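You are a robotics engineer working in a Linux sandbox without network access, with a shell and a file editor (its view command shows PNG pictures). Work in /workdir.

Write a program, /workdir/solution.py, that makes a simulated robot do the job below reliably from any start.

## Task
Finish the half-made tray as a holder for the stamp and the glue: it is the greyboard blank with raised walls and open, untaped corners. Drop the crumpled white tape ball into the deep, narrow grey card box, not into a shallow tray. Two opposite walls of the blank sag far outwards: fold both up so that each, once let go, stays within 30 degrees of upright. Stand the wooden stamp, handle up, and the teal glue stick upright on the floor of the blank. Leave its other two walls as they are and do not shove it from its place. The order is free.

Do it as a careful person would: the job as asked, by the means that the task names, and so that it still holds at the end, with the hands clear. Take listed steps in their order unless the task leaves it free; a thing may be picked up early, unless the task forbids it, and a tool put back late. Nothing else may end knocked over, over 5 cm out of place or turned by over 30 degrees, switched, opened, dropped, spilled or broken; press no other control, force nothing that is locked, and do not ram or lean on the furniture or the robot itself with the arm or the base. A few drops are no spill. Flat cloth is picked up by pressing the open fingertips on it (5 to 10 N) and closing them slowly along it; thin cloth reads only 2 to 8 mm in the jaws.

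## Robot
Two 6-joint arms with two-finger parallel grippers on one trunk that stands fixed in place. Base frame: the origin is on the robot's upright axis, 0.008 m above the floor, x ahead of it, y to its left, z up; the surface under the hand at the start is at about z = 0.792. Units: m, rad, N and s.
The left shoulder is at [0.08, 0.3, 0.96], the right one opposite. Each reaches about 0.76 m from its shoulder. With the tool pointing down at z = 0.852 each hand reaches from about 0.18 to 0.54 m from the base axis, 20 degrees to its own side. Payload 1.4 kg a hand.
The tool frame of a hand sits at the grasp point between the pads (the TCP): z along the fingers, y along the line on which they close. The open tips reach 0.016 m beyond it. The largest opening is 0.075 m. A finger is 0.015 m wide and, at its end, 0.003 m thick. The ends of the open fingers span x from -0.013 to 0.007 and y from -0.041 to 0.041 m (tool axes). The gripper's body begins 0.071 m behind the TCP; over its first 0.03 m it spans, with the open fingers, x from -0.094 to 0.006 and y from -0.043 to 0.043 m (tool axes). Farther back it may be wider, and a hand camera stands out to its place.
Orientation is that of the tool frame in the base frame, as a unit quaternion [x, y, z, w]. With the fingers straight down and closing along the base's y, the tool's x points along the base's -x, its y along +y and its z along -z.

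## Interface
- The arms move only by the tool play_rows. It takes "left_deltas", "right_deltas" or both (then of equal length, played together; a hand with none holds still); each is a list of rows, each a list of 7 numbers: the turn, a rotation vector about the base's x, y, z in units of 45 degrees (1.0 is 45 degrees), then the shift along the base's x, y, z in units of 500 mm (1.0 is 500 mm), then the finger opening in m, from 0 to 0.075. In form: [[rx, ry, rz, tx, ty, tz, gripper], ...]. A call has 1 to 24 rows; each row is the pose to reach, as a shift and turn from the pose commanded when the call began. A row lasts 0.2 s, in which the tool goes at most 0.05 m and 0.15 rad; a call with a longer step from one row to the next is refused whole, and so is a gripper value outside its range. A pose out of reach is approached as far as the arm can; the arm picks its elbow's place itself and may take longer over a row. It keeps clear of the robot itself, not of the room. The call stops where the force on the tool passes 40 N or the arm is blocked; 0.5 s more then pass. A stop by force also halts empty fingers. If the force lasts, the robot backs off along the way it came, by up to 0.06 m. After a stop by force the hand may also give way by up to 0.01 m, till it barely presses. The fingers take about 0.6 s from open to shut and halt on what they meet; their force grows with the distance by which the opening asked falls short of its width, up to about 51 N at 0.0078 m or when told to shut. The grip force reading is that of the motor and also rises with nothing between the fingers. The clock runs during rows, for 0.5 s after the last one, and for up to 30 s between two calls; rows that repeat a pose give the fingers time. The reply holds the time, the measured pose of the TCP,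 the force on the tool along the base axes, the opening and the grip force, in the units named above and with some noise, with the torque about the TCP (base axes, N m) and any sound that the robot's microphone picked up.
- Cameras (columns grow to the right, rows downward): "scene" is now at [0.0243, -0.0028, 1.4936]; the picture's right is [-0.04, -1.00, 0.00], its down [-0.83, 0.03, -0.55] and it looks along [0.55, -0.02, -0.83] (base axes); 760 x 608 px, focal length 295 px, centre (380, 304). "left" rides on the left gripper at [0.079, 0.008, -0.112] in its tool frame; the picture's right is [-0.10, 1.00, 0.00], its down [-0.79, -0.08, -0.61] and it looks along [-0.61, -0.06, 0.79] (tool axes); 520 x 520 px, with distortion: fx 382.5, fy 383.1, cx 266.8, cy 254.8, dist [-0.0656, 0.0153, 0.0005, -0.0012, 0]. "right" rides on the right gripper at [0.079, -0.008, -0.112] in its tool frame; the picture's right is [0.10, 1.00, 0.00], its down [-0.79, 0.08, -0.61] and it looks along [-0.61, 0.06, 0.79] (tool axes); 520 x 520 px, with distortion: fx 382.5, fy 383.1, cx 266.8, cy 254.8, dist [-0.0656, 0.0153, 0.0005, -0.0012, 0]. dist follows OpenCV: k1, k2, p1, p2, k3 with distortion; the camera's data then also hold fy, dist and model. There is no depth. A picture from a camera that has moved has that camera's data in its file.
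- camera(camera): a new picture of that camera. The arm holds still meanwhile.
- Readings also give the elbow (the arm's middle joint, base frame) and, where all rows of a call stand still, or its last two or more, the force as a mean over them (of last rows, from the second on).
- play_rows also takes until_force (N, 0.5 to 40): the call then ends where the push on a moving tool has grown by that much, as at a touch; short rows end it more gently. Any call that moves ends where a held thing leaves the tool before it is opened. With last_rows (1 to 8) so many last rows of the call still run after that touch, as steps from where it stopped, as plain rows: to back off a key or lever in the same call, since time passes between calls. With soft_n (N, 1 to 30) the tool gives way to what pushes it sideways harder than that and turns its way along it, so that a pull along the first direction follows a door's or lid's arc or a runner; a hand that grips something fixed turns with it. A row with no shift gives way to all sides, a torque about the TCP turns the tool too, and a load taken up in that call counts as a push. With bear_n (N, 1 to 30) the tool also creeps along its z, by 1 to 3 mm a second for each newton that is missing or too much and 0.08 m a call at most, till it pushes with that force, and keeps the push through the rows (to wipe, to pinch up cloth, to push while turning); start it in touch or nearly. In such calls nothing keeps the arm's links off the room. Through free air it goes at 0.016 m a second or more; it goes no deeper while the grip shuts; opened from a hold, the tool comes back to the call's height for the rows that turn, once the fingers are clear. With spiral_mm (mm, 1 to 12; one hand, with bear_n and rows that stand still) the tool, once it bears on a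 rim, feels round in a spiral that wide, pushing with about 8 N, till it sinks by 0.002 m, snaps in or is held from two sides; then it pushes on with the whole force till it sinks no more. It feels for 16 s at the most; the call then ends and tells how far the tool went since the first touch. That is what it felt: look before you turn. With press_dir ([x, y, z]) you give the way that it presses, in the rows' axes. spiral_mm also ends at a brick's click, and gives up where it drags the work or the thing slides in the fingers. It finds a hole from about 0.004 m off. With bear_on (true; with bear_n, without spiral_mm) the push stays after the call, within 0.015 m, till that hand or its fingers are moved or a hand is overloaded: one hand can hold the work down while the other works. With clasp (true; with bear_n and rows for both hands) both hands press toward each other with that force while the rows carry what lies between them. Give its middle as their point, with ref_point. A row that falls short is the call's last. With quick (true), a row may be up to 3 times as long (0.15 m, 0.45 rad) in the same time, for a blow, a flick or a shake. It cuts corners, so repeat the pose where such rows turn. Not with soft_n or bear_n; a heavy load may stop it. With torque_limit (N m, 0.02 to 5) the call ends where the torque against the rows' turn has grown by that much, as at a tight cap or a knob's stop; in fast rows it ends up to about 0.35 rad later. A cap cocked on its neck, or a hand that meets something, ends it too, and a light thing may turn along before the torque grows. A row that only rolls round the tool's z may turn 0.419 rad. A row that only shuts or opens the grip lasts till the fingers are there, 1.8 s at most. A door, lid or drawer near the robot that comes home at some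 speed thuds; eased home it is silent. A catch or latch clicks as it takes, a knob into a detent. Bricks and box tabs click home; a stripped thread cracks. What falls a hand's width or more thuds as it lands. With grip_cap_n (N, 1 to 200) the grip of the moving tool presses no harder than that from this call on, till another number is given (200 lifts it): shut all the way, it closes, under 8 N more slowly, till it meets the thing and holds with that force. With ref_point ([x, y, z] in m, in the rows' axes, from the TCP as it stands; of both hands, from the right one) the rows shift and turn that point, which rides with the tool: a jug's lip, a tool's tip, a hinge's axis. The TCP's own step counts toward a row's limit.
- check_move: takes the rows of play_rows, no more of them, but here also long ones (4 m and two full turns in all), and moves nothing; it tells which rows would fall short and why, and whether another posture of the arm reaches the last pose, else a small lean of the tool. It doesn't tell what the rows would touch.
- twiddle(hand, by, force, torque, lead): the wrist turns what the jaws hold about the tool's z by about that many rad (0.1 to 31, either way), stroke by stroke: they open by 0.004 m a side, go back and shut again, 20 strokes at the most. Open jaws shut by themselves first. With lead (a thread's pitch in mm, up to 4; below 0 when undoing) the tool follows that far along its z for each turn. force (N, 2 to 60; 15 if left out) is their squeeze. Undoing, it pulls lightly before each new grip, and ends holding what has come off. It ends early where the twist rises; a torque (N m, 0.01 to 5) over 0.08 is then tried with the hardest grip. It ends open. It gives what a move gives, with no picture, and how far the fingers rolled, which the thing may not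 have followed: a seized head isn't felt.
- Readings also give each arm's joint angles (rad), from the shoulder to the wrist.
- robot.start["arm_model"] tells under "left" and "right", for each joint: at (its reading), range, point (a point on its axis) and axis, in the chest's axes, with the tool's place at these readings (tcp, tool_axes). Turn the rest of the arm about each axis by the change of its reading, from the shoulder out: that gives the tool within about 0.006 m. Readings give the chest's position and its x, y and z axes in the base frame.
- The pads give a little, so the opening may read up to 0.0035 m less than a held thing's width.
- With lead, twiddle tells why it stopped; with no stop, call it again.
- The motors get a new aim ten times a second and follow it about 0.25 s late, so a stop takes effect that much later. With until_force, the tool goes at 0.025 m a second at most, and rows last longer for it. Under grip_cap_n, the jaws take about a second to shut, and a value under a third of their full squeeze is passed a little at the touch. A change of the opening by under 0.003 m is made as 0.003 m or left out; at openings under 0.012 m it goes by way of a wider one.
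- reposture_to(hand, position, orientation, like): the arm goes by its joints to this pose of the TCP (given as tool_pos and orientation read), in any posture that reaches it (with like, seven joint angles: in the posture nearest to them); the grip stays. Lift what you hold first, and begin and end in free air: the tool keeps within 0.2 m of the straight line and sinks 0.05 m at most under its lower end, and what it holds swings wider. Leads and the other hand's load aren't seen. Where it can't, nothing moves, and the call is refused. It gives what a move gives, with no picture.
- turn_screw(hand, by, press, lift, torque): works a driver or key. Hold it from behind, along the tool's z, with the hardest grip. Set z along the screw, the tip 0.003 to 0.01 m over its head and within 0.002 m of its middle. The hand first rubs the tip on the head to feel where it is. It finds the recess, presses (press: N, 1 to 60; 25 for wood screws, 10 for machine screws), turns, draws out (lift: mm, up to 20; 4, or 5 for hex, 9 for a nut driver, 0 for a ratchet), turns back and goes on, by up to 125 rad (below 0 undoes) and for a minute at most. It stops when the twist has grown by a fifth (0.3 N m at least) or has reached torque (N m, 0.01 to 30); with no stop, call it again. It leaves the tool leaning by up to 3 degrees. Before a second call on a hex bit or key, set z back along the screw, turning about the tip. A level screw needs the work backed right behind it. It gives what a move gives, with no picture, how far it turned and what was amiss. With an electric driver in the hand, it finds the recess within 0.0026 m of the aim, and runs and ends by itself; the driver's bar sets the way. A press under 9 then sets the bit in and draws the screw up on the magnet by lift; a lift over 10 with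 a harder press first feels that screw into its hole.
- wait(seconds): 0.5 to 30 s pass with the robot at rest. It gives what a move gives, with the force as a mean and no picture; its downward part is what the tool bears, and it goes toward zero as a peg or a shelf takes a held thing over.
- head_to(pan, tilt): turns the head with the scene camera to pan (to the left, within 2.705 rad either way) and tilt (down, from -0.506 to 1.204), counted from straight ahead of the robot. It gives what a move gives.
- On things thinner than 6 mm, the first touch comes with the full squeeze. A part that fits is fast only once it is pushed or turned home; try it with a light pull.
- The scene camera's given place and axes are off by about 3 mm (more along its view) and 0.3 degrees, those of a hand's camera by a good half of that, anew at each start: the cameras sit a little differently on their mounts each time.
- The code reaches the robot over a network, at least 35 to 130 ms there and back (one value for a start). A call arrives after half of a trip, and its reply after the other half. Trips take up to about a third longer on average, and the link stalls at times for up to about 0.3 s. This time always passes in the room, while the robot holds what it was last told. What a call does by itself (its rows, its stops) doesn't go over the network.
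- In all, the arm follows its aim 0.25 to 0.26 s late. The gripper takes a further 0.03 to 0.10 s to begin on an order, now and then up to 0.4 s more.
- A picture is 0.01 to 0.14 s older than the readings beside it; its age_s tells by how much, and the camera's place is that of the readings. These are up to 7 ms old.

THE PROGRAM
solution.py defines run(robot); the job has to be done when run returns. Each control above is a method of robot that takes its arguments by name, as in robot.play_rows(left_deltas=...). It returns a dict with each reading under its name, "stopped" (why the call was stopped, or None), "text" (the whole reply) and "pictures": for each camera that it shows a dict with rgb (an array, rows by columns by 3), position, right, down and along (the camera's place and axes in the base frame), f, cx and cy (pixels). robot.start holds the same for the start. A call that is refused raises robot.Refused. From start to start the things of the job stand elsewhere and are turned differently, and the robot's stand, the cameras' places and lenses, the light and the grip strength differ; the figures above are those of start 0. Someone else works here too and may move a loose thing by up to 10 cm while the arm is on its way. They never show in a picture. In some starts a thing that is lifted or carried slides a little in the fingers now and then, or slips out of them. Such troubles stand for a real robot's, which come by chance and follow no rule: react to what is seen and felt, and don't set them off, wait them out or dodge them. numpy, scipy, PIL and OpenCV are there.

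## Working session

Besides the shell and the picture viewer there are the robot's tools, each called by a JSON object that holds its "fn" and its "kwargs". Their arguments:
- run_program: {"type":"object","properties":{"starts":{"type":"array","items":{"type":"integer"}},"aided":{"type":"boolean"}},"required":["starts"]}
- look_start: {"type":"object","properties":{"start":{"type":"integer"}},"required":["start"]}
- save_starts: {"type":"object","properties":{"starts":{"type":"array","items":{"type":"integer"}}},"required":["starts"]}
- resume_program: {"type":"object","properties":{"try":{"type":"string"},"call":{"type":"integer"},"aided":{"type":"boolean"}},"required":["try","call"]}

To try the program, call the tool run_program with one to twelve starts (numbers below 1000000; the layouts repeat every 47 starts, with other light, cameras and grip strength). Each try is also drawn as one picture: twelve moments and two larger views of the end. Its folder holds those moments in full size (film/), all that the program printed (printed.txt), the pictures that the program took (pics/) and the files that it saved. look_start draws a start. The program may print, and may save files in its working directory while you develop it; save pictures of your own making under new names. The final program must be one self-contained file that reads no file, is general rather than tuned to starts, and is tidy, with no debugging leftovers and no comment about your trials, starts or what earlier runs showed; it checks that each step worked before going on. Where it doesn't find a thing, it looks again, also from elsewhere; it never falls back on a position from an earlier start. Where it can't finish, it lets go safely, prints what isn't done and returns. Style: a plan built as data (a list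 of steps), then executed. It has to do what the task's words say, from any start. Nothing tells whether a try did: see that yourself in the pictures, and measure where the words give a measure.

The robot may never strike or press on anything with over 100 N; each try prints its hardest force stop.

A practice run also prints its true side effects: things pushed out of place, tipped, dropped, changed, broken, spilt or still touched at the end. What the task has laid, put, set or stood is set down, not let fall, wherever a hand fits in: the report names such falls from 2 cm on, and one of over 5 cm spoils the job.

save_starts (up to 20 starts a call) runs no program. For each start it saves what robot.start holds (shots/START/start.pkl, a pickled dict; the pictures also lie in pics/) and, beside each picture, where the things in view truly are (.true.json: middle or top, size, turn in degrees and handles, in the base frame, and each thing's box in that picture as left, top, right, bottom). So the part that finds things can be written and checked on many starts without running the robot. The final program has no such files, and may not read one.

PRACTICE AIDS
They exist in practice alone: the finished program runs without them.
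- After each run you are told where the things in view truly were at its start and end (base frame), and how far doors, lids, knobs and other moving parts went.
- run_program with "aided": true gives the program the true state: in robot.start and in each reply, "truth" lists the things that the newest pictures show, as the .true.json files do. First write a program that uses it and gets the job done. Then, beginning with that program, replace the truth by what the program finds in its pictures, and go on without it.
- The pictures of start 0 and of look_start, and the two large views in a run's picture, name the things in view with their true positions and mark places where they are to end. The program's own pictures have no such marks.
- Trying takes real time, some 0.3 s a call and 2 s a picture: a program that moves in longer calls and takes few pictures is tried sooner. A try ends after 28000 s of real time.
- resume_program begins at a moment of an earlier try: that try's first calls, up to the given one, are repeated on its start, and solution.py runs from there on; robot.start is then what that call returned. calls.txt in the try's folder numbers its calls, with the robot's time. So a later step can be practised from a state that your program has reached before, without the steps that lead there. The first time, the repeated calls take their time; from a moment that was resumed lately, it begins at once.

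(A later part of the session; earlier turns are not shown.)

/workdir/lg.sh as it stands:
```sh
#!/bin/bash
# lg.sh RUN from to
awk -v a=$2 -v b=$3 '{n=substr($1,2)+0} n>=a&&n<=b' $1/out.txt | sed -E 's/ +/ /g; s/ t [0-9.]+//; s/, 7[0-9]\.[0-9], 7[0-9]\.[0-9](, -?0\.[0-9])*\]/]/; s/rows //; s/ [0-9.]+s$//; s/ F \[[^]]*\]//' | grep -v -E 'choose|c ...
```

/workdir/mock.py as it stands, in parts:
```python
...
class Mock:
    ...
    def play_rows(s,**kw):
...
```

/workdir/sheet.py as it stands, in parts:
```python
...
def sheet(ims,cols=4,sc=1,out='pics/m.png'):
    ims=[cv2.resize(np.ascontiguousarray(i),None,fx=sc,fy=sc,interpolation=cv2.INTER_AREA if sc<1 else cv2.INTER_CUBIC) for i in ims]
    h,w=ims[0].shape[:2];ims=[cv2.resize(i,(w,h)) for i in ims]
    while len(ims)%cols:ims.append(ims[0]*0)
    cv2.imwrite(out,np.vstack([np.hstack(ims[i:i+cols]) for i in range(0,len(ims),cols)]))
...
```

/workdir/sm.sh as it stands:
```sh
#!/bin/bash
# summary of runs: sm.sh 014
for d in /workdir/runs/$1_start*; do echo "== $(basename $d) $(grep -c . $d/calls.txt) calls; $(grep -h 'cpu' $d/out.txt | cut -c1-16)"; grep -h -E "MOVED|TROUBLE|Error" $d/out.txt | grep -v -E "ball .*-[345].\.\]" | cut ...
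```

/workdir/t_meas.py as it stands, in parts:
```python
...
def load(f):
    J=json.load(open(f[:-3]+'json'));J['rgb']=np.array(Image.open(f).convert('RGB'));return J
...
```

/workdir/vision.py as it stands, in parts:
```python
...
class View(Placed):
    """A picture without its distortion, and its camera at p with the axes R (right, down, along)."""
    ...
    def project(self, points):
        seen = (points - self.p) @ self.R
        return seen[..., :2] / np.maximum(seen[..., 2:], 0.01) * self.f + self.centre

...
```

{"fn": "run_program", "kwargs": {"starts": [4701,4719,4714,4737,4721,4742], "aided": true}}

```text
start 4701: the program crashed; ended at 144 s after 14 calls; force stops 0; side effects: none; picture: runs/015_start4701/film.png
truly, at the start (base frame, m): crumpled tape ball middle [0.612, -0.089, 0.831], turned -94.0 degrees; deep card box middle [0.648, 0.157, 0.837], turned 157.0 degrees; blank wall middle [0.605, -0.152, 0.819], turned to 39.2 degrees (shut 0.0, open 90.0); blank wall middle [0.617, -0.027, 0.819], turned to 39.2 degrees (shut 0.0, open 90.0); lot stamp middle [0.579, -0.226, 0.845], turned 176.0 degrees; greyboard blank middle [0.611, -0.089, 0.808], turned -96.0 degrees; glue stick middle [0.636, 0.066, 0.856], turned 121.0 degrees; cream card strip middle [0.591, 0.37, 0.809], turned -94.0 degrees; cream card strip middle [0.598, 0.344, 0.808], turned -94.0 degrees; white card strip middle [0.513, 0.486, 0.808], turned -94.0 degrees; blank wall middle [0.556, -0.084, 0.825], turned to 73.1 degrees (shut 0.0, open 90.0); cream card strip middle [0.663, 0.388, 0.808], turned -94.0 degrees; grey card tray middle [0.554, 0.557, 0.825], turned 174.0 degrees; tape roll middle [0.642, -0.506, 0.879], turned to -0.0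 degrees (shut 0.0, open 360.0); cream card strip middle [0.56, 0.562, 0.81], turned 157.0 degrees; tape dispenser middle [0.64, -0.537, 0.854], turned -94.0 degrees
truly, at the end (base frame, m): crumpled tape ball middle [0.612, -0.089, 0.831], turned -94.0 degrees; deep card box middle [0.648, 0.157, 0.837], turned 157.0 degrees; blank wall middle [0.605, -0.152, 0.819], turned to 39.2 degrees (shut 0.0, open 90.0); blank wall middle [0.617, -0.027, 0.819], turned to 39.2 degrees (shut 0.0, open 90.0); lot stamp middle [0.579, -0.226, 0.845], turned 176.0 degrees; greyboard blank middle [0.611, -0.089, 0.808], turned -96.0 degrees; glue stick middle [0.636, 0.066, 0.856], turned 121.0 degrees; grey card tray middle [0.17, -0.63, 0.684], turned 8.0 degrees; grey card tray middle [0.216, -0.709, 0.658], turned -102.0 degrees; grey card tray middle [0.185, -0.684, 0.638], turned 43.0 degrees; grey card tray middle [0.088, -0.74, 0.672], turned -163.0 degrees; grey card tray middle [0.204, -0.785, 0.693], turned -142.0 degrees; white card strip middle [0.513, 0.486, 0.808], turned -94.0 degrees; grey card tray middle [0.214, -0.675, 0.595], turned 63.0 degrees
truly, parts that move: blank wall turns from 0 (shut) to 90 (open) degrees: 39.2 at the start, 39.2 to 39.2 on the way, 39.2 at the end; blank wall turns from 0 (shut) to 90 (open) degrees: 39.2 at the start, 39.2 to 39.2 on the way, 39.2 at the end; blank wall turns from 0 (shut) to 90 (open) degrees: 73.1 at the start, 73.1 to 73.1 on the way, 73.1 at the end; tape roll turns from 0 (shut) to 360 (open) degrees: -0 at the start, -0 to -0 on the way, -0 at the end; blank wall turns from 0 (shut) to 90 (open) degrees: 73.1 at the start, 73.1 to 73.1 on the way, 73.1 at the end
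Trouble: there is no way to move the ball.
Trouble: there is no way to move the ball.
Trouble: there is no way to move the ball.
Trouble: there is no way to fold the wall.
Trouble: there is no way to fold the wall.
Trouble: there is no way to fold the wall.
Trouble: there is no way to fold the wall.
Trouble: there is no way to fold the wall.
Trouble: there is no way to fold the wall.
Traceback (most recent call last):
  File "solution.py", line 1250, in run
    try: _run(_Robot(robot))
         ~~~~^^^^^^^^^^^^^^^
  File "solution.py", line 1185, in run
    worker.attempt(getattr(worker, skill.__name__), subject)
    ~~~~~~~~~~~~~~^^^^^^^^^^^^^^^^^^^^^^^^^^^^^^^^^^^^^^^^^^
  File "solution.py", line 1110, in attempt
    skill(*arguments)
    ~~~~~^^^^^^^^^^^^
  File "solution.py", line 1128, in stand
    arm = self.pick(thing, bench.targets_in_blank)
  File "solution.py", line 1232, in g
    try: r = f(self, *a, **k)
             ~^^^^^^^^^^^^^^^
  File "solution.py", line 1062, in pick
    arm, grasp, _ = self.choose(self.arms, way, f"move the {thing.name}")
                    ~~~~~~~~~~~^^^^^^^^^^^^^^^^^^^^^^^^^^^^^^^^^^^^^^^^^^
  File "solution.py", line 1232, in g
    try: r = f(self, *a, **k)
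             ~^^^^^^^^^^^^^^^
  File "solution.py", line 1052, in choose
    ways = [way(arm) for arm in arms]
            ~~~^^^^^
  File "solution.py", line 1060, in way
    return self.bench.way_to_move(arm, thing, targets(thing))
                                              ~~~~~~~^^^^^^^
  File "solution.py", line 870, in targets_in_blank
    half = np.sign(sum((thing.p - other.p) @ blank.R[:, 1] for other in self.known(blank, self.box, self.ball)))
                   ~~~^^^^^^^^^^^^^^^^^^^^^^^^^^^^^^^^^^^^^^^^^^^^^^^^^^^^^^^^^^^^^^^^^^^^^^^^^^^^^^^^^^^^^^^^^
  File "solution.py", line 870, in <genexpr>
    half = np.sign(sum((thing.p - other.p) @ blank.R[:, 1] for other in self.known(blank, self.box, self.ball)))
                        ~~~~~~~~^~~~~~~~~
TypeError: unsupported operand type(s) for -: 'NoneType' and 'float'

start 4719: the program ran to its end; ended at 171 s after 105 calls; force stops 0; side effects: none; picture: runs/015_start4719/film.png
truly, at the start (base frame, m): crumpled tape ball middle [0.604, -0.14, 0.814], turned -97.0 degrees; deep card box middle [0.674, 0.114, 0.82], turned 175.0 degrees; blank wall middle [0.594, -0.203, 0.802], turned to 39.2 degrees (shut 0.0, open 90.0); blank wall middle [0.612, -0.079, 0.802], turned to 39.2 degrees (shut 0.0, open 90.0); lot stamp middle [0.649, -0.298, 0.828], turned 37.0 degrees; greyboard blank middle [0.603, -0.141, 0.791], turned -99.0 degrees; glue stick middle [0.622, 0.045, 0.839], turned -54.0 degrees; white card strip middle [0.535, 0.439, 0.791], turned -97.0 degrees; cream card strip middle [0.607, 0.319, 0.792], turned -97.0 degrees; cream card strip middle [0.613, 0.293, 0.791], turned -97.0 degrees; blank wall middle [0.549, -0.132, 0.808], turned to 73.1 degrees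 (shut 0.0, open 90.0); white card strip middle [0.645, 0.386, 0.791], turned -97.0 degrees; grey card tray middle [0.58, 0.508, 0.808], turned 171.0 degrees; cream card strip middle [0.586, 0.512, 0.793], turned 154.0 degrees; cream card strip middle [0.68, 0.334, 0.791], turned -97.0 degrees; blank wall middle [0.657, -0.149, 0.808], turned to 73.1 degrees (shut 0.0, open 90.0)
truly, at the end (base frame, m): crumpled tape ball middle [0.687, 0.122, 0.814], turned -47.0 degrees; deep card box middle [0.674, 0.114, 0.82], turned 175.0 degrees; blank wall middle [0.594, -0.188, 0.808], turned to 75.2 degrees (shut 0.0, open 90.0); blank wall middle [0.61, -0.081, 0.808], turned to 76.6 degrees (shut 0.0, open 90.0); lot stamp middle [0.595, -0.153, 0.829], turned -8.0 degrees; greyboard blank middle [0.602, -0.135, 0.791], turned -98.0 degrees; glue stick middle [0.632, -0.113, 0.84], turned -62.0 degrees; grey card tray middle [0.134, -0.657, 0.667], turned 5.0 degrees; grey card tray middle [0.001, -0.664, 0.646], turned 21.0 degrees; white card strip middle [0.535, 0.439, 0.791], turned -97.0 degrees; grey card tray middle [0.176, -0.738, 0.641], turned -105.0 degrees; grey card tray middle [0.147, -0.712, 0.621], turned 40.0 degrees; grey card tray middle [0.047, -0.763, 0.655], turned -166.0 degrees; grey card tray middle [0.061, -0.646, 0.605], turned -60.0 degrees; grey card tray middle [0.16, -0.814, 0.675], turned -145.0 degrees; grey card tray middle [0.58, 0.508, 0.808], turned 171.0 degrees
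truly, parts that move: blank wall turns from 0 (shut) to 90 (open) degrees: 39.2 at the start, 39.1 to 39.2 on the way, 39.1 at the end; blank wall turns from 0 (shut) to 90 (open) degrees: 39.2 at the start, 39.1 to 39.2 on the way, 39.1 at the end; blank wall turns from 0 (shut) to 90 (open) degrees: 73.1 at the start, 73.1 to 73.2 on the way, 73.2 at the end; blank wall turns from 0 (shut) to 90 (open) degrees: 73.1 at the start, 73.1 to 73.2 on the way, 73.2 at the end; blank wall turns from 0 (shut) to 90 (open) degrees: 0 at the start, 0 to 0 on the way, 0 at the end; blank wall turns from 0 (shut) to 90 (open) degrees: -0.1 at the start, -0.1 to -0.1 on the way, -0.1 at the end; blank wall turns from 0 (shut) to 90 (open) degrees: 0 at the start, 0 to 0 on the way, 0 at the end; tape roll turns from 0 (shut) to 360 (open) degrees: -0 at the start, -0 to -0 on the way, -0 at the end
Done: the tape ball is in the deep box
Done: the blank's right wall stays up
Done: the blank's left wall stays up
Done: the stamp stands in the blank
Done: the glue stick stands in the blank

start 4714: the program ran to its end; ended at 231 s after 137 calls; force stops 0; side effects: none; picture: runs/015_start4714/film.png
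truly, at the start (base frame, m): crumpled tape ball middle [0.599, -0.054, 0.816], turned -86.0 degrees; deep card box middle [0.56, 0.122, 0.822], turned -108.0 degrees; blank wall middle [0.6, -0.117, 0.804], turned to 39.2 degrees (shut 0.0, open 90.0); blank wall middle [0.596, 0.008, 0.804], turned to 39.2 degrees (shut 0.0, open 90.0); lot stamp middle [0.736, -0.147, 0.829], turned 74.0 degrees; greyboard blank middle [0.598, -0.055, 0.793], turned -88.0 degrees; glue stick middle [0.521, 0.208, 0.84], turned -87.0 degrees; cream card strip middle [0.529, 0.374, 0.793], turned -86.0 degrees; cream card strip middle [0.518, 0.398, 0.794], turned -86.0 degrees; white card strip middle [0.425, 0.503, 0.793], turned -86.0 degrees; white card strip middle [0.543, 0.471, 0.793], turned -86.0 degrees; blank wall middle [0.543, -0.056, 0.81], turned to 73.1 degrees (shut 0.0, open 90.0); grey card tray middle [0.458, 0.579, 0.81], turned -178.0 degrees; tape roll middle [0.683, -0.463, 0.864], turned to -0.0 degrees (shut 0.0, open 360.0); tape dispenser middle [0.685, -0.495, 0.839], turned -86.0 degrees; slim lilac cover middle [0.625, 0.584, 0.867], turned 179.0 degrees
truly, at the end (base frame, m): crumpled tape ball middle [0.555, 0.133, 0.816], turned -90.0 degrees; deep card box middle [0.56, 0.122, 0.822], turned -108.0 degrees; blank wall middle [0.611, -0.157, 0.81], turned to 75.3 degrees (shut 0.0, open 90.0); blank wall middle [0.605, -0.049, 0.81], turned to 76.4 degrees (shut 0.0, open 90.0); lot stamp middle [0.599, -0.126, 0.831], turned 5.0 degrees; greyboard blank middle [0.608, -0.103, 0.793], turned -87.0 degrees; glue stick middle [0.587, -0.087, 0.842], turned -83.0 degrees; white card strip middle [0.425, 0.503, 0.793], turned -86.0 degrees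; grey card tray middle [0.458, 0.579, 0.81], turned -178.0 degrees; cream card strip middle [0.462, 0.584, 0.795], turned 165.0 degrees; cream card strip middle [0.518, 0.398, 0.794], turned -86.0 degrees; cream card strip middle [0.529, 0.374, 0.793], turned -86.0 degrees; white card strip middle [0.543, 0.471, 0.793], turned -86.0 degrees; grey card strip middle [0.474, 0.68, 0.808], turned -160.0 degrees; white card strip middle [0.474, 0.682, 0.802], turned -173.0 degrees; white card strip middle [0.474, 0.689, 0.811], turned -166.0 degrees
truly, parts that move: blank wall turns from 0 (shut) to 90 (open) degrees: 39.2 at the start, 39.1 to 39.2 on the way, 39.1 at the end; blank wall turns from 0 (shut) to 90 (open) degrees: 39.2 at the start, 39.1 to 39.2 on the way, 39.1 at the end; blank wall turns from 0 (shut) to 90 (open) degrees: 73.1 at the start, 73.1 to 73.5 on the way, 73.5 at the end; tape roll turns from 0 (shut) to 360 (open) degrees: -0 at the start, -0 to -0 on the way, -0 at the end; blank wall turns from 0 (shut) to 90 (open) degrees: 73.1 at the start, 73.1 to 73.2 on the way, 73.2 at the end; blank wall turns from 0 (shut) to 90 (open) degrees: 0 at the start, 0 to 0 on the way, 0 at the end; blank wall turns from 0 (shut) to 90 (open) degrees: 0 at the start, 0 to 0 on the way, 0 at the end; blank wall turns from 0 (shut) to 90 (open) degrees: -0.1 at the start, -0.1 to -0.1 on the way, -0.1 at the end
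Trouble: the glue is not in the fingers.
Done: the tape ball is in the deep box
Done: the blank's right wall stays up
Done: the blank's left wall stays up
Done: the stamp stands in the blank
Done: the glue stick stands in the blank

start 4737: the program ran to its end; ended at 180 s after 106 calls; force stops 0; side effects: none; picture: runs/015_start4737/film.png
truly, at the start (base frame, m): crumpled tape ball middle [0.386, -0.391, 0.817], turned -129.0 degrees; deep card box middle [0.597, -0.297, 0.823], turned -129.0 degrees; blank wall middle [0.345, -0.438, 0.805], turned to 39.2 degrees (shut 0.0, open 90.0); blank wall middle [0.427, -0.343, 0.805], turned to 39.2 degrees (shut 0.0, open 90.0); lot stamp middle [0.363, -0.61, 0.831], turned -18.0 degrees; greyboard blank middle [0.386, -0.39, 0.794], turned -131.0 degrees; glue stick middle [0.608, -0.208, 0.842], turned -38.0 degrees; tape roll middle [0.173, -0.749, 0.866], turned to -0.0 degrees (shut 0.0, open 360.0); tape dispenser middle [0.153, -0.774, 0.84], turned -129.0 degrees; tape strip end middle [0.122, -0.813, 0.876], turned -129.0 degrees; tape strip middle [0.103, -0.836, 0.876], turned -129.0 degrees; white card strip middle [0.635, 0.138, 0.794], turned -129.0 degrees; blank wall middle [0.427, -0.426, 0.811], turned to 73.1 degrees (shut 0.0, open 90.0); blank wall middle [0.344, -0.355, 0.811], turned to 73.1 degrees (shut 0.0, open 90.0); grey card tray middle [0.71, 0.172, 0.811], turned 139.0 degrees; cream card strip middle [0.717, 0.172, 0.796], turned 122.0 degrees
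truly, at the end (base frame, m): crumpled tape ball middle [0.593, -0.294, 0.817], turned -147.0 degrees; deep card box middle [0.597, -0.297, 0.823], turned -129.0 degrees; blank wall middle [0.357, -0.429, 0.811], turned to 75.0 degrees (shut 0.0, open 90.0); blank wall middle [0.426, -0.347, 0.811], turned to 77.9 degrees (shut 0.0, open 90.0); lot stamp middle [0.37, -0.399, 0.832], turned 139.0 degrees; greyboard blank middle [0.392, -0.387, 0.794], turned -130.0 degrees; glue stick middle [0.425, -0.378, 0.843], turned -59.0 degrees; tape dispenser middle [0.153, -0.774, 0.84], turned -129.0 degrees; grey card tray middle [-0.286, -0.58, 0.67], turned -27.0 degrees; grey card tray middle [-0.293, -0.671, 0.644], turned -137.0 degrees; grey card tray middle [-0.304, -0.633, 0.624], turned 8.0 degrees
truly, parts that move: blank wall turns from 0 (shut) to 90 (open) degrees: 39.2 at the start, 38.1 to 39.2 on the way, 38.1 at the end; blank wall turns from 0 (shut) to 90 (open) degrees: 39.2 at the start, 38.1 to 39.2 on the way, 38.1 at the end; tape roll turns from 0 (shut) to 360 (open) degrees: -0 at the start, -0 to -0 on the way, -0 at the end; blank wall turns from 0 (shut) to 90 (open) degrees: 73.1 at the start, 73.1 to 73.2 on the way, 73.2 at the end; blank wall turns from 0 (shut) to 90 (open) degrees: 73.1 at the start, 73.1 to 73.2 on the way, 73.2 at the end; blank wall turns from 0 (shut) to 90 (open) degrees: 0 at the start, 0 to 0 on the way, 0 at the end; blank wall turns from 0 (shut) to 90 (open) degrees: -0.1 at the start, -0.1 to -0.1 on the way, -0.1 at the end; blank wall turns from 0 (shut) to 90 (open) degrees: 0 at the start, 0 to 0 on the way, 0 at the end
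Done: the tape ball is in the deep box
Done: the blank's right wall stays up
Done: the blank's left wall stays up
Done: the stamp stands in the blank
Done: the glue stick stands in the blank

start 4721: the program ran to its end; ended at 185 s after 101 calls; force stops 0; side effects: none; picture: runs/015_start4721/film.png
truly, at the start (base frame, m): crumpled tape ball middle [0.59, -0.112, 0.814], turned -95.0 degrees; deep card box middle [0.604, 0.028, 0.82], turned 7.0 degrees; blank wall middle [0.581, -0.174, 0.802], turned to 39.2 degrees (shut 0.0, open 90.0); blank wall middle [0.597, -0.05, 0.802], turned to 39.2 degrees (shut 0.0, open 90.0); lot stamp middle [0.738, -0.15, 0.828], turned -140.0 degrees; greyboard blank middle [0.589, -0.112, 0.791], turned -97.0 degrees; glue stick middle [0.499, 0.069, 0.839], turned -62.0 degrees; cream card strip middle [0.584, 0.347, 0.792], turned -95.0 degrees; cream card strip middle [0.591, 0.322, 0.791], turned -95.0 degrees; white card strip middle [0.51, 0.467, 0.791], turned -95.0 degrees; blank wall middle [0.535, -0.105, 0.808], turned to 73.1 degrees (shut 0.0, open 90.0); white card strip middle [0.621, 0.416, 0.791], turned -95.0 degrees; cream card strip middle [0.657, 0.364, 0.791], turned -95.0 degrees; grey card tray middle [0.554, 0.536, 0.808], turned 173.0 degrees; cream card strip middle [0.559, 0.541, 0.793], turned 156.0 degrees; tape roll middle [0.607, -0.529, 0.862], turned to -0.0 degrees (shut 0.0, open 360.0)
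truly, at the end (base frame, m): crumpled tape ball middle [0.597, 0.035, 0.814], turned -37.0 degrees; deep card box middle [0.6, 0.025, 0.82], turned 7.0 degrees; blank wall middle [0.592, -0.164, 0.808], turned to 77.2 degrees (shut 0.0, open 90.0); blank wall middle [0.606, -0.049, 0.802], turned to 37.9 degrees (shut 0.0, open 90.0); lot stamp middle [0.59, -0.133, 0.829], turned 173.0 degrees; greyboard blank middle [0.599, -0.111, 0.791], turned -97.0 degrees; glue stick middle [0.623, -0.088, 0.84], turned -81.0 degrees; white card strip middle [0.51, 0.467, 0.791], turned -95.0 degrees; grey card tray middle [0.131, -0.638, 0.667], turned 7.0 degrees; grey card tray middle [0.554, 0.536, 0.808], turned 173.0 degrees; cream card strip middle [0.559, 0.541, 0.793], turned 156.0 degrees; grey card tray middle [0.174, -0.718, 0.641], turned -104.0 degrees; grey card tray middle [0.144, -0.692, 0.621], turned 41.0 degrees; grey card tray middle [-0.063, -0.566, 0.656], turned -141.0 degrees; grey card tray middle [-0.003, -0.647, 0.646], turned 22.0 degrees; grey card strip middle [0.586, 0.633, 0.806], turned -169.0 degrees
truly, parts that move: blank wall turns from 0 (shut) to 90 (open) degrees: 39.2 at the start, 39 to 39.2 on the way, 39 at the end; blank wall turns from 0 (shut) to 90 (open) degrees: 39.2 at the start, 39 to 39.2 on the way, 39 at the end; blank wall turns from 0 (shut) to 90 (open) degrees: 73.1 at the start, 73.1 to 73.1 on the way, 73.1 at the end; tape roll turns from 0 (shut) to 360 (open) degrees: -0 at the start, -0 to -0 on the way, -0 at the end; blank wall turns from 0 (shut) to 90 (open) degrees: 73.1 at the start, 73.1 to 73.2 on the way, 73.2 at the end; blank wall turns from 0 (shut) to 90 (open) degrees: 0 at the start, 0 to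 0 on the way, 0 at the end; blank wall turns from 0 (shut) to 90 (open) degrees: -0.1 at the start, -0.1 to -0.1 on the way, -0.1 at the end; blank wall turns from 0 (shut) to 90 (open) degrees: 0 at the start, 0 to 0 on the way, 0 at the end
Trouble: there is no way to fold the wall.
Trouble: there is no way to fold the wall.
NOT done: the tape ball is in the deep box
Done: the blank's right wall stays up
NOT done: the blank's left wall stays up
Done: the stamp stands in the blank
Done: the glue stick stands in the blank

start 4742: the program ran to its end; ended at 180 s after 102 calls; force stops 0; side effects: none; picture: runs/015_start4742/film.png
truly, at the start (base frame, m): crumpled tape ball middle [0.6, -0.124, 0.816], turned -94.0 degrees; deep card box middle [0.644, 0.165, 0.822], turned -2.0 degrees; blank wall middle [0.593, -0.187, 0.804], turned to 39.2 degrees (shut 0.0, open 90.0); blank wall middle [0.605, -0.062, 0.804], turned to 39.2 degrees (shut 0.0, open 90.0); lot stamp middle [0.571, -0.235, 0.83], turned -43.0 degrees; greyboard blank middle [0.599, -0.125, 0.793], turned -96.0 degrees; glue stick middle [0.598, 0.068, 0.841], turned -91.0 degrees; cream card strip middle [0.579, 0.334, 0.794], turned -94.0 degrees; white card strip middle [0.5, 0.451, 0.793], turned -94.0 degrees; cream card strip middle [0.586, 0.309, 0.793], turned -94.0 degrees; blank wall middle [0.545, -0.119, 0.81], turned to 73.1 degrees (shut 0.0, open 90.0); white card strip middle [0.613, 0.404, 0.794], turned -94.0 degrees; cream card strip middle [0.651, 0.353, 0.793], turned -94.0 degrees; grey card tray middle [0.542, 0.522, 0.81], turned 174.0 degrees; cream card strip middle [0.548, 0.527, 0.795], turned 157.0 degrees; blank wall middle [0.654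, -0.13, 0.81], turned to 73.1 degrees (shut 0.0, open 90.0)
truly, at the end (base frame, m): crumpled tape ball middle [0.662, 0.174, 0.816], turned -61.0 degrees; deep card box middle [0.644, 0.165, 0.822], turned -2.0 degrees; blank wall middle [0.595, -0.18, 0.811], turned to 85.8 degrees (shut 0.0, open 90.0); blank wall middle [0.607, -0.076, 0.81], turned to 76.9 degrees (shut 0.0, open 90.0); lot stamp middle [0.595, -0.153, 0.831], turned -6.0 degrees; greyboard blank middle [0.601, -0.129, 0.793], turned -97.0 degrees; glue stick middle [0.628, -0.11, 0.842], turned -90.0 degrees; white card strip middle [0.5, 0.451, 0.793], turned -94.0 degrees; grey card tray middle [0.542, 0.522, 0.81], turned 174.0 degrees; cream card strip middle [0.548, 0.527, 0.795], turned 157.0 degrees; grey card tray middle [0.158, -0.665, 0.669], turned 9.0 degrees; cream card strip middle [0.579, 0.334, 0.794], turned -94.0 degrees; grey card strip middle [0.571, 0.62, 0.808], turned -167.0 degrees; white card strip middle [0.573, 0.628, 0.811], turned -174.0 degrees; white card strip middle [0.571, 0.621, 0.803], turned 179.0 degrees; white card strip middle [0.571, 0.619, 0.799], turned 179.0 degrees
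truly, parts that move: blank wall turns from 0 (shut) to 90 (open) degrees: 39.2 at the start, 37.9 to 39.2 on the way, 37.9 at the end; blank wall turns from 0 (shut) to 90 (open) degrees: 39.2 at the start, 37.9 to 39.2 on the way, 37.9 at the end; blank wall turns from 0 (shut) to 90 (open) degrees: 73.1 at the start, 73.1 to 73.2 on the way, 73.2 at the end; blank wall turns from 0 (shut) to 90 (open) degrees: 73.1 at the start, 73.1 to 73.2 on the way, 73.2 at the end; blank wall turns from 0 (shut) to 90 (open) degrees: 0 at the start, 0 to 0 on the way, 0 at the end; blank wall turns from 0 (shut) to 90 (open) degrees: -0.1 at the start, -0.1 to -0.1 on the way, -0.1 at the end; blank wall turns from 0 (shut) to 90 (open) degrees: 0 at the start, 0 to 0 on the way, 0 at the end; blank wall turns from 0 (shut) to 90 (open) degrees: 42.6 at the start, 42.6 to 42.6 on the way, 42.6 at the end
Done: the tape ball is in the deep box
Done: the blank's right wall stays up
Done: the blank's left wall stays up
Done: the stamp stands in the blank
Done: the glue stick stands in the blank
```

```bash
cd /workdir && ./sm.sh 015
```

```text
== 015_start4701 14 calls; [14] cpu 149.565
[5] TROUBLE there is no way to move the ball
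[6] TROUBLE there is no way to move the ball
[7] TROUBLE there is no way to move the ball
[8] TROUBLE there is no way to fold the wall
[9] TROUBLE there is no way to fold the wall
[10] TROUBLE there is no way to fold the wall
[11] TROUBLE there is no way to fold the wall
[12] TROUBLE there is no way to fold the wall
[13] TROUBLE there is no way to fold the wall
TypeError: unsupported operand type(s) for -: 'NoneType' and 'float'
== 015_start4714 137 calls; [137] cpu 74.007
[58] MOVED greyboard blank [ 12. -60.   0.] yaw 2.0 tilt 0
[76] MOVED greyboard blank [-1.  6.  0.] yaw -1.0 tilt 0
[115] TROUBLE the glue is not in the fingers
== 015_start4719 105 calls; [105] cpu 35.556
[23] MOVED crumpled tape ball [ 20.   1. -80.] yaw 31.0 tilt 0
[55] MOVED greyboard blank [-4.  5.  0.] yaw 2.0 tilt 0
== 015_start4721 101 calls; [101] cpu 59.696
[54] MOVED greyboard blank [2. 8. 0.] yaw 1.0 tilt 0
[59] TROUBLE there is no way to fold the wall
[60] TROUBLE there is no way to fold the wall
NOT done: the tape ball is in the deep box
NOT done: the blank's left wall stays up
== 015_start4737 106 calls; [106] cpu 39.102
[55] MOVED greyboard blank [5. 4. 0.] yaw 1.0 tilt 0
== 015_start4742 102 calls; [102] cpu 56.793
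[22] MOVED crumpled tape ball [ 23.   9. -73.] yaw 3.0 tilt 0
[35] MOVED greyboard blank [  3. -13.   0.] yaw -1.0 tilt 0
[52] MOVED greyboard blank [-1.  8.  0.] yaw 1.0 tilt 0
```

```bash
cd /workdir && ./lg.sh runs/015_start4701 5 5; ./lg.sh runs/015_start4714 49 62 140;  ./lg.sh runs/015_start4714 110 121 140; grep -n '' runs/015_start4714/calls.txt | sed -n 112,117p | cut -c1-200
```

```text
[5] find blank x462 0.34 at [554.1 307.7 816.8] moved [150.8 408.5 0. ] lean 0 [73. 39. 73. 39.] err [-56.9 396.7 -8. ] tilt 0
[5] find box x336 0.30 at [383.8 235.9 830. ] moved [-19.6 336.7 0. ] lean 0 err [-264.2 78.9 -7. ] tilt 0
[5] find stamp x1218 0.28 at [ 581.7 -232.2 837.5] moved [ 178.3 -131.4 0. ] lean 0 err [ 2.7 -6.2 -7.5] tilt 0
[5] find glue x504 0.60 at [638.5 63.5 848.5] moved [235.1 164.4 0. ] lean 0 err [ 2.5 -2.5 -7.5] tilt 0
[5] find ball x21 0.40 at [681.1 34.4 822. ] moved [277.8 135.2 0. ] lean 0 err [ 69.1 123.4 -9. ] tilt 0
[5] pick ball 
[5] TROUBLE there is no way to move the ball
[5] recover
[5] survey
[49] find stamp x1 0.71 at [ 744.3 -150.9 830.9] moved [8.5 1. 0. ] lean 0 err [ 8.3 -3.9 1.9] tilt 0
[49] find blank x9 0.75 at [606.6 -57. 810.2] moved [7.6 2.7 0. ] lean 0 [72.1 38.2 72.2 74.8] err [ 8.6 -3. 0.4] tilt 0
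[49] arm [ 1.8 -0.2 5.6] [ 1. -2.8 -1.2] table 793.4
[50] right 7 [586.8 8. 850.3] open 0.0503 0.1 true [598. -54. 793.] y-88 t0 [75.7, 38.1]
[50] look right blank
[51] find stamp x1 0.70 at [ 738.4 -145.1 830.9] moved [-5.9 5.8 0. ] lean 0 err [2.4 1.9 1.9] tilt 0
[51] find blank x1 0.75 at [606.7 -55.2 810.2] moved [0.1 1.8 0. ] lean 0 [72. 37.7 72.5 76.2] err [ 8.7 -1.2 0.4] tilt 0
[51] arm [ 2. -0.3 4.3] [ 0.5 -2.6 -0.7] table 793.4
[52] right 2 [588. 8.5 851.5] open 0.0362 0.1 true [598. -54. 793.] y-88 t0 [75.7, 38.1]
[53] right 2 [585.8 8.9 833.9] open 0.0362 0.1 true [598. -54. 793.] y-88 t0 [75.7, 38.1]
[54] right 4 [587. 8.1 809.2] open 0.0362 0.1 true [598. -54. 793.] y-88 t0 [75.7, 38.1]
[55] right 1 [586.6 9.5 808.8] open 0.0362 0.0 true [598. -54. 793.] y-88 t0 [75.7, 38.1]
[56] right 1 [587.4 8.9 809.4] open 0.0362 0.0 true [598. -54. 793.] y-88 t0 [75.7, 38.1]
[57] right 2 [587.7 8.9 809.6] open 0.0222 0.0 true [598. -50. 793.] y-88 t0 [75.6, 37.8]
[58] MOVED greyboard blank [ 12. -60. 0.] yaw 2.0 tilt 0
[58] right 4 [583.8 -3.5 810.3] open 0.0 44.4 true [ 610. -110. 793.] y-86 t0 [75.3, 48.1]
[59] right 3 [583.5 -2.1 813.5] open 0.0 43.8 true [ 610. -110. 793.] y-86 t0 [75.3, 48.1]
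[60] right 2 [583.5 -2.3 813.3] open 0.0 44.5 true [ 610. -110. 793.] y-86 t0 [75.3, 48.1]
[61] right 2 [584.1 -2.2 817. ] open 0.0275 0.0 true [ 610. -110. 793.] y-86 t0 [75.3, 48.1]
[62] right 3 [586.5 -1.9 855.6] open 0.0275 0.0 true [ 610. -110. 793.] y-86 t0 [75.3, 48.1]
[110] left 4 [484.8 234.6 897.4] open 0.0635 0.0 true [521. 208. 840.] y-87 t0 
[110] look left glue
[111] find box x1 0.44 at [562.3 122.3 823.4] moved [-3.9 0.2 0. ] lean 0 err [2.3 0.3 1.4] tilt 0
[111] find glue x1 0.68 at [519.9 209.6 841.9] moved [-4. 0.4 0. ] lean 0 err [-1.1 1.6 1.9] tilt 0
[111] arm [-2.3 1.6 -5.3] [-1. 2.7 1.7] table 793.4
[112] left 4 [521.8 207.9 868.3] open 0.0635 0.1 true [521. 208. 840.] y-87 t0 
[113] left 2 [523.7 207.4 868.2] open 0.0238 16.4 true [523. 211. 841.] y-86 t2 
[114] left 3 [523.9 208.3 916.4] open 0.008 0.0 stopped in row 3 (left hand): the held thing left the tool; the commanded pose is now the me
[115] left 2 [523.9 208.1 916.2] open 0.0 0.1 true [528. 208. 840.] y-83 t0 
[115] TROUBLE the glue is not in the fingers
[115] recover
[116] left 13 [257.9 464.9 993.4] open 0.0 0.0 true [528. 208. 840.] y-83 t0 
[116] survey
[117] find blank x1 0.47 at [ 607.7 -108.4 810.2] moved [0.1 0. 0. ] lean 0 [71.9 74.7 72.5 65.4] err [-0.3 -5.4 0.4] tilt 0
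[117] find blank x352 0.51 at [ 609.2 -108.3 810.2] moved [192.8 191.3 0. ] lean 0 [71.9 74.7 72.5 65.4] err [ 1.2 -5.3 0.4] tilt 0
[117] find box x1 0.58 at [558.7 114.7 823.4] moved [-3.6 -7.6 0. ] lean 0 err [-1.3 -7.3 1.4] tilt 0
[117] find stamp x1 0.52 at [ 601.2 -131.2 832.2] moved [-0. 0.2 0. ] lean 0 err [ 2.2 -5.2 1.2] tilt 0
[117] find glue x1 0.53 at [530. 200.8 841.9] moved [ 9.7 -9.9 0. ] lean 0 err [ 2. -7.2 1.9] tilt 0
[117] find ball x1 0.54 at [557.8 124.6 815.4] moved [ 0. -0.3 0. ] lean 0 err [ 2.8 -8.4 -0.6] tilt 0
[117] pick glue 
[118] left 13 [483.9 256.8 964.4] open 0.075 0.1 true [528. 208. 840.] y-83 t0 
[118] look left glue
[119] find box x1 0.58 at [564.5 119.8 823.4] moved [5.8 5.1 0. ] lean 0 err [ 4.5 -2.2 1.4] tilt 0
[119] find glue x1 0.65 at [529.1 206.5 841.9] moved [-0.9 5.7 0. ] lean 0 err [ 1.1 -1.5 1.9] tilt 0
[119] arm [-2.4 1.4 -2.9] [-0.3 1.6 1.2] table 793.4
[120] left 3 [499.2 242.2 900.4] open 0.063 0.0 true [528. 208. 840.] y-83 t0 
[120] look left glue
[121] find box x1 0.43 at [559.5 120.8 823.4] moved [-5. 1. 0.] lean 0 err [-0.5 -1.2 1.4] tilt 0
[121] find glue x1 0.73 at [523.5 210.6 841.9] moved [-5.7 4.1 0. ] lean 0 err [-4.5 2.6 1.9] tilt 0
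[121] arm [-2.1 1.2 -5.3] [-0.2 1.3 1. ] table 793.4
112:112 187.0 s play_rows
113:113 190.7 s play_rows
114:114 192.6 s play_rows
115:115 193.6 s play_rows
116:116 196.8 s play_rows
117:117 196.8 s camera
```

```bash
cd /workdir && cat > solution.py <<'E'
import numpy as np
def run(robot):
    print(list(robot.start))
    for g in (.019,.016,.013,.010,.007,.004,0):
        r=robot.play_rows(right_deltas=[[0,0,0,0,0,0,g]]*2)
        T=r['truth'];b=[t for t in T if t['name']=='greyboard blank'][0]
        print(g,r['right_tool_pos'],r['right_opening'],r['right_finger_force'],b['centre'],b['yaw'],b['tilt'],[t['now'] for t in T if t['name']=='blank wall'][:2],r['stopped'],list(r['pictures']))
E
```

```text
(no output)
```

{"fn": "resume_program", "kwargs": {"try": "015_start4714", "call": 57, "aided": true}}

```text
start 4714: the program ran to its end; ended at 113 s after 7 calls; force stops 0; side effects: blank wall3 is still touched; picture: runs/016_start4714/film.png
truly, at the start (base frame, m): crumpled tape ball middle [0.599, -0.054, 0.816], turned -86.0 degrees; deep card box middle [0.56, 0.122, 0.822], turned -108.0 degrees; blank wall middle [0.6, -0.117, 0.804], turned to 39.2 degrees (shut 0.0, open 90.0); blank wall middle [0.596, 0.008, 0.804], turned to 39.2 degrees (shut 0.0, open 90.0); lot stamp middle [0.736, -0.147, 0.829], turned 74.0 degrees; greyboard blank middle [0.598, -0.055, 0.793], turned -88.0 degrees; glue stick middle [0.521, 0.208, 0.84], turned -87.0 degrees; cream card strip middle [0.529, 0.374, 0.793], turned -86.0 degrees; cream card strip middle [0.518, 0.398, 0.794], turned -86.0 degrees; white card strip middle [0.425, 0.503, 0.793], turned -86.0 degrees; white card strip middle [0.543, 0.471, 0.793], turned -86.0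 degrees; blank wall middle [0.543, -0.056, 0.81], turned to 73.1 degrees (shut 0.0, open 90.0); grey card tray middle [0.458, 0.579, 0.81], turned -178.0 degrees; tape roll middle [0.683, -0.463, 0.864], turned to -0.0 degrees (shut 0.0, open 360.0); tape dispenser middle [0.685, -0.495, 0.839], turned -86.0 degrees; slim lilac cover middle [0.625, 0.584, 0.867], turned 179.0 degrees
truly, at the end (base frame, m): crumpled tape ball middle [0.555, 0.133, 0.816], turned -90.0 degrees; deep card box middle [0.56, 0.122, 0.822], turned -108.0 degrees; blank wall middle [0.614, -0.087, 0.81], turned to 75.3 degrees (shut 0.0, open 90.0); blank wall middle [0.611, 0.017, 0.811], turned to 90.0 degrees (shut 0.0, open 90.0); lot stamp middle [0.736, -0.147, 0.829], turned 74.0 degrees; greyboard blank middle [0.613, -0.033, 0.793], turned -88.0 degrees; glue stick middle [0.521, 0.208, 0.84], turned -87.0 degrees; blank wall middle [0.558, -0.035, 0.81], turned to 73.4 degrees (shut 0.0, open 90.0); blank wall middle [0.667, -0.031, 0.81], turned to 73.9 degrees (shut 0.0, open 90.0); black tape spool middle [0.763, 0.046, 0.812], turned -66.0 degrees; blank wall middle [0.758, 0.099, 0.793], turned to 0.0 degrees (shut 0.0, open 90.0); spoilt blank middle [0.826, 0.07, 0.793], turned -24.0 degrees; white card strip middle [0.425, 0.503, 0.793], turned -86.0 degrees; blank wall middle [0.855, 0.137, 0.793], turned to 0.0 degrees (shut 0.0, open 90.0); grey card tray middle [0.458, 0.579, 0.81], turned -178.0 degrees; charging plug middle [0.875, 0.118, 0.802], turned -128.0 degrees
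truly, parts that move: blank wall turns from 0 (shut) to 90 (open) degrees: 39.2 at the start, 39.1 to 39.2 on the way, 39.1 at the end; blank wall turns from 0 (shut) to 90 (open) degrees: 39.2 at the start, 39.1 to 39.2 on the way, 39.1 at the end; blank wall turns from 0 (shut) to 90 (open) degrees: 73.1 at the start, 73.1 to 73.5 on the way, 73.5 at the end; tape roll turns from 0 (shut) to 360 (open) degrees: -0 at the start, -0 to -0 on the way, -0 at the end; blank wall turns from 0 (shut) to 90 (open) degrees: 73.1 at the start, 73.1 to 73.2 on the way, 73.2 at the end; blank wall turns from 0 (shut) to 90 (open) degrees: 0 at the start, 0 to 0 on the way, 0 at the end; blank wall turns from 0 (shut) to 90 (open) degrees: 0 at the start, 0 to 0 on the way, 0 at the end; blank wall turns from 0 (shut) to 90 (open) degrees: -0.1 at the start, -0.1 to -0.1 on the way, -0.1 at the end
['stopped', 'text', 't', 'left_tool_pos', 'left_orientation', 'left_ft_force', 'left_mean force', 'left_ft_torque', 'left_opening', 'left_finger_force', 'left_joint angles', 'left_elbow', 'right_tool_pos', 'right_orientation', 'right_ft_force', 'right_mean force', 'right_ft_torque', 'right_opening', 'right_finger_force', 'right_joint angles', 'right_elbow', "right joints allow a turn about the tool's z of", 'chest position', 'chest axes', 'head pan, tilt', 'truth', 'pictures', 'arm_model']
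0.019 [0.5936, 0.0116, 0.8189] 0.019 0.0 [0.605, -0.047, 0.793] -88.0 0 [75.5, 42.9] None []
0.016 [0.5927, 0.0119, 0.8172] 0.016 0.1 [0.605, -0.049, 0.793] -88.0 0 [75.5, 42.5] None []
0.013 [0.5919, 0.0112, 0.816] 0.013 0.8 [0.605, -0.051, 0.793] -87.0 0 [75.5, 42.4] None []
0.01 [0.5946, 0.0114, 0.8205] 0.0088 2.1 [0.607, -0.048, 0.793] -88.0 0 [75.5, 54.2] None []
0.007 [0.5948, 0.0118, 0.8219] 0.0075 0.0 [0.611, -0.043, 0.793] -88.0 0 [75.5, 65.2] None []
0.004 [0.5949, 0.0113, 0.82] 0.0037 0.8 [0.613, -0.036, 0.793] -88.0 0 [75.4, 82.5] None []
0 [0.5952, 0.0112, 0.8204] 0.0005 57.9 [0.613, -0.033, 0.793] -88.0 0 [75.3, 90.0] None []
```

```bash
cd /workdir && cat > solution.py <<'E'
import numpy as np
def run(robot):
    def go(rows,**k):
        r=robot.play_rows(right_deltas=[[0,0,0,0,y/500,z/500,g/1000] for y,z,g in rows],**k)
        T=r['truth'];b=[t for t in T if t['name']=='greyboard blank'][0]
        print(r['t'],r['right_tool_pos'],r['right_opening'],r['right_finger_force'],b['centre'],b['yaw'],b['tilt'],[t['now'] for t in T if t['name']=='blank wall'][:2],r['stopped'])
    go([(0,0,22)]*2)
    go([(0,0,0)],grip_cap_n=6)
    go([(0,0,0)]*3)
    go([(0,0,0)]*3)
    go([(0,0,28)]*2)
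E
```

```text
(no output)
```

{"fn": "resume_program", "kwargs": {"try": "015_start4714", "call": 57, "aided": true}}

```text
start 4714: the program ran to its end; ended at 111 s after 5 calls; force stops 0; side effects: none; picture: runs/017_start4714/film.png
truly, at the start (base frame, m): crumpled tape ball middle [0.599, -0.054, 0.816], turned -86.0 degrees; deep card box middle [0.56, 0.122, 0.822], turned -108.0 degrees; blank wall middle [0.6, -0.117, 0.804], turned to 39.2 degrees (shut 0.0, open 90.0); blank wall middle [0.596, 0.008, 0.804], turned to 39.2 degrees (shut 0.0, open 90.0); lot stamp middle [0.736, -0.147, 0.829], turned 74.0 degrees; greyboard blank middle [0.598, -0.055, 0.793], turned -88.0 degrees; glue stick middle [0.521, 0.208, 0.84], turned -87.0 degrees; cream card strip middle [0.529, 0.374, 0.793], turned -86.0 degrees; cream card strip middle [0.518, 0.398, 0.794], turned -86.0 degrees; white card strip middle [0.425, 0.503, 0.793], turned -86.0 degrees; white card strip middle [0.543, 0.471, 0.793], turned -86.0 degrees; blank wall middle [0.543, -0.056, 0.81], turned to 73.1 degrees (shut 0.0, open 90.0); grey card tray middle [0.458, 0.579, 0.81], turned -178.0 degrees; tape roll middle [0.683, -0.463, 0.864], turned to -0.0 degrees (shut 0.0, open 360.0); tape dispenser middle [0.685, -0.495, 0.839], turned -86.0 degrees; slim lilac cover middle [0.625, 0.584, 0.867], turned 179.0 degrees
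truly, at the end (base frame, m): crumpled tape ball middle [0.555, 0.133, 0.816], turned -90.0 degrees; deep card box middle [0.56, 0.122, 0.822], turned -108.0 degrees; blank wall middle [0.608, -0.087, 0.81], turned to 75.4 degrees (shut 0.0, open 90.0); blank wall middle [0.604, 0.02, 0.81], turned to 78.1 degrees (shut 0.0, open 90.0); lot stamp middle [0.736, -0.147, 0.829], turned 74.0 degrees; greyboard blank middle [0.606, -0.033, 0.793], turned -88.0 degrees; glue stick middle [0.521, 0.208, 0.84], turned -87.0 degrees; blank wall middle [0.551, -0.035, 0.81], turned to 73.5 degrees (shut 0.0, open 90.0); blank wall middle [0.66, -0.032, 0.81], turned to 73.8 degrees (shut 0.0, open 90.0); black tape spool middle [0.763, 0.046, 0.812], turned -66.0 degrees; blank wall middle [0.758, 0.099, 0.793], turned to 0.0 degrees (shut 0.0, open 90.0); spoilt blank middle [0.826, 0.07, 0.793], turned -24.0 degrees; white card strip middle [0.425, 0.503, 0.793], turned -86.0 degrees; blank wall middle [0.855, 0.137, 0.793], turned to 0.0 degrees (shut 0.0, open 90.0); grey card tray middle [0.458, 0.579, 0.81], turned -178.0 degrees; cream card strip middle [0.462, 0.584, 0.795], turned 165.0 degrees
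truly, parts that move: blank wall turns from 0 (shut) to 90 (open) degrees: 39.2 at the start, 39.2 to 39.2 on the way, 39.2 at the end; blank wall turns from 0 (shut) to 90 (open) degrees: 39.2 at the start, 39.2 to 39.2 on the way, 39.2 at the end; blank wall turns from 0 (shut) to 90 (open) degrees: 73.1 at the start, 73.1 to 73.1 on the way, 73.1 at the end; tape roll turns from 0 (shut) to 360 (open) degrees: -0 at the start, -0 to -0 on the way, -0 at the end; blank wall turns from 0 (shut) to 90 (open) degrees: 75.6 at the start, 75.6 to 75.6 on the way, 75.6 at the end; blank wall turns from 0 (shut) to 90 (open) degrees: 37.8 at the start, 37.8 to 37.8 on the way, 37.8 at the end; blank wall turns from 0 (shut) to 90 (open) degrees: 73.5 at the start, 73.5 to 73.5 on the way, 73.5 at the end; blank wall turns from 0 (shut) to 90 (open) degrees: 73.8 at the start, 73.8 to 73.8 on the way, 73.8 at the end
105.1 [0.5876, 0.0091, 0.8095] 0.0222 0.0 [0.598, -0.05, 0.793] -88.0 0 [75.6, 37.8] None
107.1 [0.5954, 0.0113, 0.8203] 0.0008 43.0 [0.606, -0.033, 0.793] -88.0 0 [75.4, 89.8] None
108.3 [0.5954, 0.0114, 0.8203] 0.0008 42.8 [0.606, -0.033, 0.793] -88.0 0 [75.4, 89.8] None
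109.4 [0.5954, 0.0114, 0.8203] 0.0008 42.9 [0.606, -0.033, 0.793] -88.0 0 [75.4, 89.7] None
110.6 [0.5935, 0.012, 0.8185] 0.0278 0.1 [0.606, -0.033, 0.793] -88.0 0 [75.4, 78.1] None
```

```bash
cd /workdir && ./lg.sh runs/015_start4721 44 59 150 | grep -v -E 'find (stamp|glue)'; ./lg.sh runs/015_start4721 101 101 150; cat sheet.py | head -12; OMP_NUM_THREADS=1 python3 - <<'E'
from t_meas import *
from sheet import sheet
ims=[]
for f,p in((sorted(glob.glob('runs/015_start4701/pics/*scene.png'))[1],[.61,0,.8]),(sorted(glob.glob('runs/015_start4721/pics/*scene.png'))[-1],[.6,0,.8])):
    pic=load(f);v=View(pic);u=v.project(np.array(p))
    ims.append(cv2.resize(cv2.getRectSubPix(pic['rgb'][:,:,::-1].copy(),(220,130),tuple(u)),None,fx=3,fy=3,interpolation=cv2.INTER_CUBIC))
    print(np.round(np.median(v.tones[430:520,250:500].reshape(-1,3),0)*100))
sheet(ims,2)
E
```

```text
[44] find box x1 0.75 at [599.6 25.1 820.9] moved [-0.4 -0. 0. ] lean 0 err [-0.4 0.1 0.9] tilt 0
[44] find blank x9 0.79 at [ 594.1 -114.6 807.6] moved [-0.1 -0.5 0. ] lean 0 [72. 37.1 72.2 76.9] err [ 2.1 0.4 -0.1] tilt 0
[44] arm [1.2 1.9 3. ] [-1.2 -0.6 1. ] table 790.9
[45] right 9 [618.9 -57.3 854.7] open 0.0504 0.0 true [ 592. -115. 791.] y-98 t0 [77.4, 38.0]
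[45] look right blank
[46] find blank x1 0.44 at [ 593.9 -112.4 807.6] moved [-0.3 2.3 0. ] lean 0 [72.1 36.7 72.2 75. ] err [ 1.9 2.6 -0.1] tilt 0
[46] arm [1.2 1.8 1.6] [-1. -0.5 0.9] table 790.9
[47] right 2 [620.3 -56.8 852.6] open 0.0364 0.0 true [ 592. -115. 791.] y-98 t0 [77.4, 38.0]
[48] right 2 [615.2 -54.4 833.8] open 0.0364 0.1 true [ 592. -115. 791.] y-98 t0 [77.4, 38.0]
[49] right 5 [616.7 -55.5 811.4] open 0.0364 0.1 true [ 592. -115. 791.] y-98 t0 [77.4, 38.0]
[50] right 2 [619.1 -54.1 814.8] open 0.0224 0.2 true [ 593. -116. 791.] y-98 t0 [77.2, 38.5]
[51] right 6 [613.9 -65.8 817. ] open 0.0 35.8 true [ 596. -120. 791.] y-98 t0 [77.3, 34.4]
[52] right 3 [610.8 -66. 816.5] open 0.0 36.0 true [ 596. -120. 791.] y-98 t0 [77.3, 37.9]
[53] right 2 [610.8 -66.1 816.7] open 0.0 36.0 true [ 596. -120. 791.] y-98 t0 [77.3, 37.9]
[54] MOVED greyboard blank [2. 8. 0.] yaw 1.0 tilt 0
[54] right 2 [611.6 -66.2 819.4] open 0.0284 0.0 true [ 598. -112. 791.] y-97 t0 [77.2, 36.0]
[55] right 3 [611.4 -64. 856.4] open 0.0284 0.0 true [ 598. -112. 791.] y-97 t0 [77.2, 37.8]
[56] right 5 [ 526.6 -113.5 923.7] open 0.0746 0.1 true [ 598. -112. 791.] y-97 t0 [77.2, 37.8]
[56] look right blank
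[57] find blank x9 0.75 at [ 599.2 -112. 807.6] moved [5.4 0.4 0. ] lean 0 [71.8 37.9 72. 77. ] err [ 1.2 -0. -0.1] tilt 0
[57] arm [1.1 1.8 2.2] [-1. -0.7 0.9] table 790.9
[58] right 16 [ 185.7 -523.1 995.3] open 0.0746 0.1 true [ 598. -112. 791.] y-97 t0 [77.2, 37.8]
[58] survey
[59] find blank x1 0.74 at [ 599.3 -111.1 807.6] moved [0.1 0.9 0. ] lean 0 [71.8 37.9 72. 77. ] err [ 1.3 0.9 -0.1] tilt 0
[59] find box x1 0.63 at [600. 25.2 820.9] moved [0.4 0.1 0. ] lean 0 err [0. 0.2 0.9] tilt 0
[59] find ball x1 0.41 at [600.2 32.8 812.9] moved [-0.1 0.1 0. ] lean 0 err [ 3.2 -2.2 -1.1] tilt 0
[59] find ball x16 0.41 at [600.2 32.9 812.9] moved [190.2 190.5 0. ] lean 0 err [ 3.2 -2.1 -1.1] tilt 0
[59] fold 1
[59] TROUBLE there is no way to fold the wall
[59] recover
[59] survey
[101] find blank x1 0.53 at [ 599.5 -110.1 807.6] moved [-1.5 1.1 0. ] lean 0 [71.7 48.4 72.6 76.2] err [ 0.5 0.9 -0.1] tilt 0
[101] find box x1 0.63 at [599.9 25.1 820.9] moved [-0.4 -2. 0. ] lean 0 err [-0.1 0.1 0.9] tilt 0
[101] find stamp x1 0.62 at [ 591.6 -131.7 829.7] moved [0.1 0.1 0. ] lean 0 err [1.6 1.3 0.7] tilt 0
[101] find glue x1 0.47 at [626.4 -87. 840.7] moved [4.3 0.8 0. ] lean 0 err [3.4 1. 0.7] tilt 0
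[101] find glue x384 0.49 at [627.8 -87.1 839.4] moved [199.2 194.1 0. ] lean 0 err [ 4.8 0.9 -0.6] tilt 0
[101] find ball x1 0.40 at [600.2 32.8 812.9] moved [-0. 0. 0.] lean 0 err [ 3.2 -2.2 -1.1] tilt 0
[101] find ball x16 0.40 at [600.2 32.8 812.9] moved [190.3 190.4 0. ] lean 0 err [ 3.2 -2.2 -1.1] tilt 0
[101] cpu 59.696332985000005
import pickle,cv2,numpy as np,sys
def sheet(ims,cols=4,sc=1,out='pics/m.png'):
    ims=[cv2.resize(np.ascontiguousarray(i),None,fx=sc,fy=sc,interpolation=cv2.INTER_AREA if sc<1 else cv2.INTER_CUBIC) for i in ims]
    h,w=ims[0].shape[:2];ims=[cv2.resize(i,(w,h)) for i in ims]
    while len(ims)%cols:ims.append(ims[0]*0)
    cv2.imwrite(out,np.vstack([np.hstack(ims[i:i+cols]) for i in range(0,len(ims),cols)]))
if __name__=='__main__':
    L=pickle.load(open(sys.argv[1]+'/log.pkl','rb'))
    ims=[p['rgb'][::-1,::-1,::-1] for t,r in L[1:] for c,p in r.get('pictures',{}).items() if c!='scene']
    sheet(ims,5,0.62)
[395.  -5.  -8.]
[436.  -3.   0.]
```

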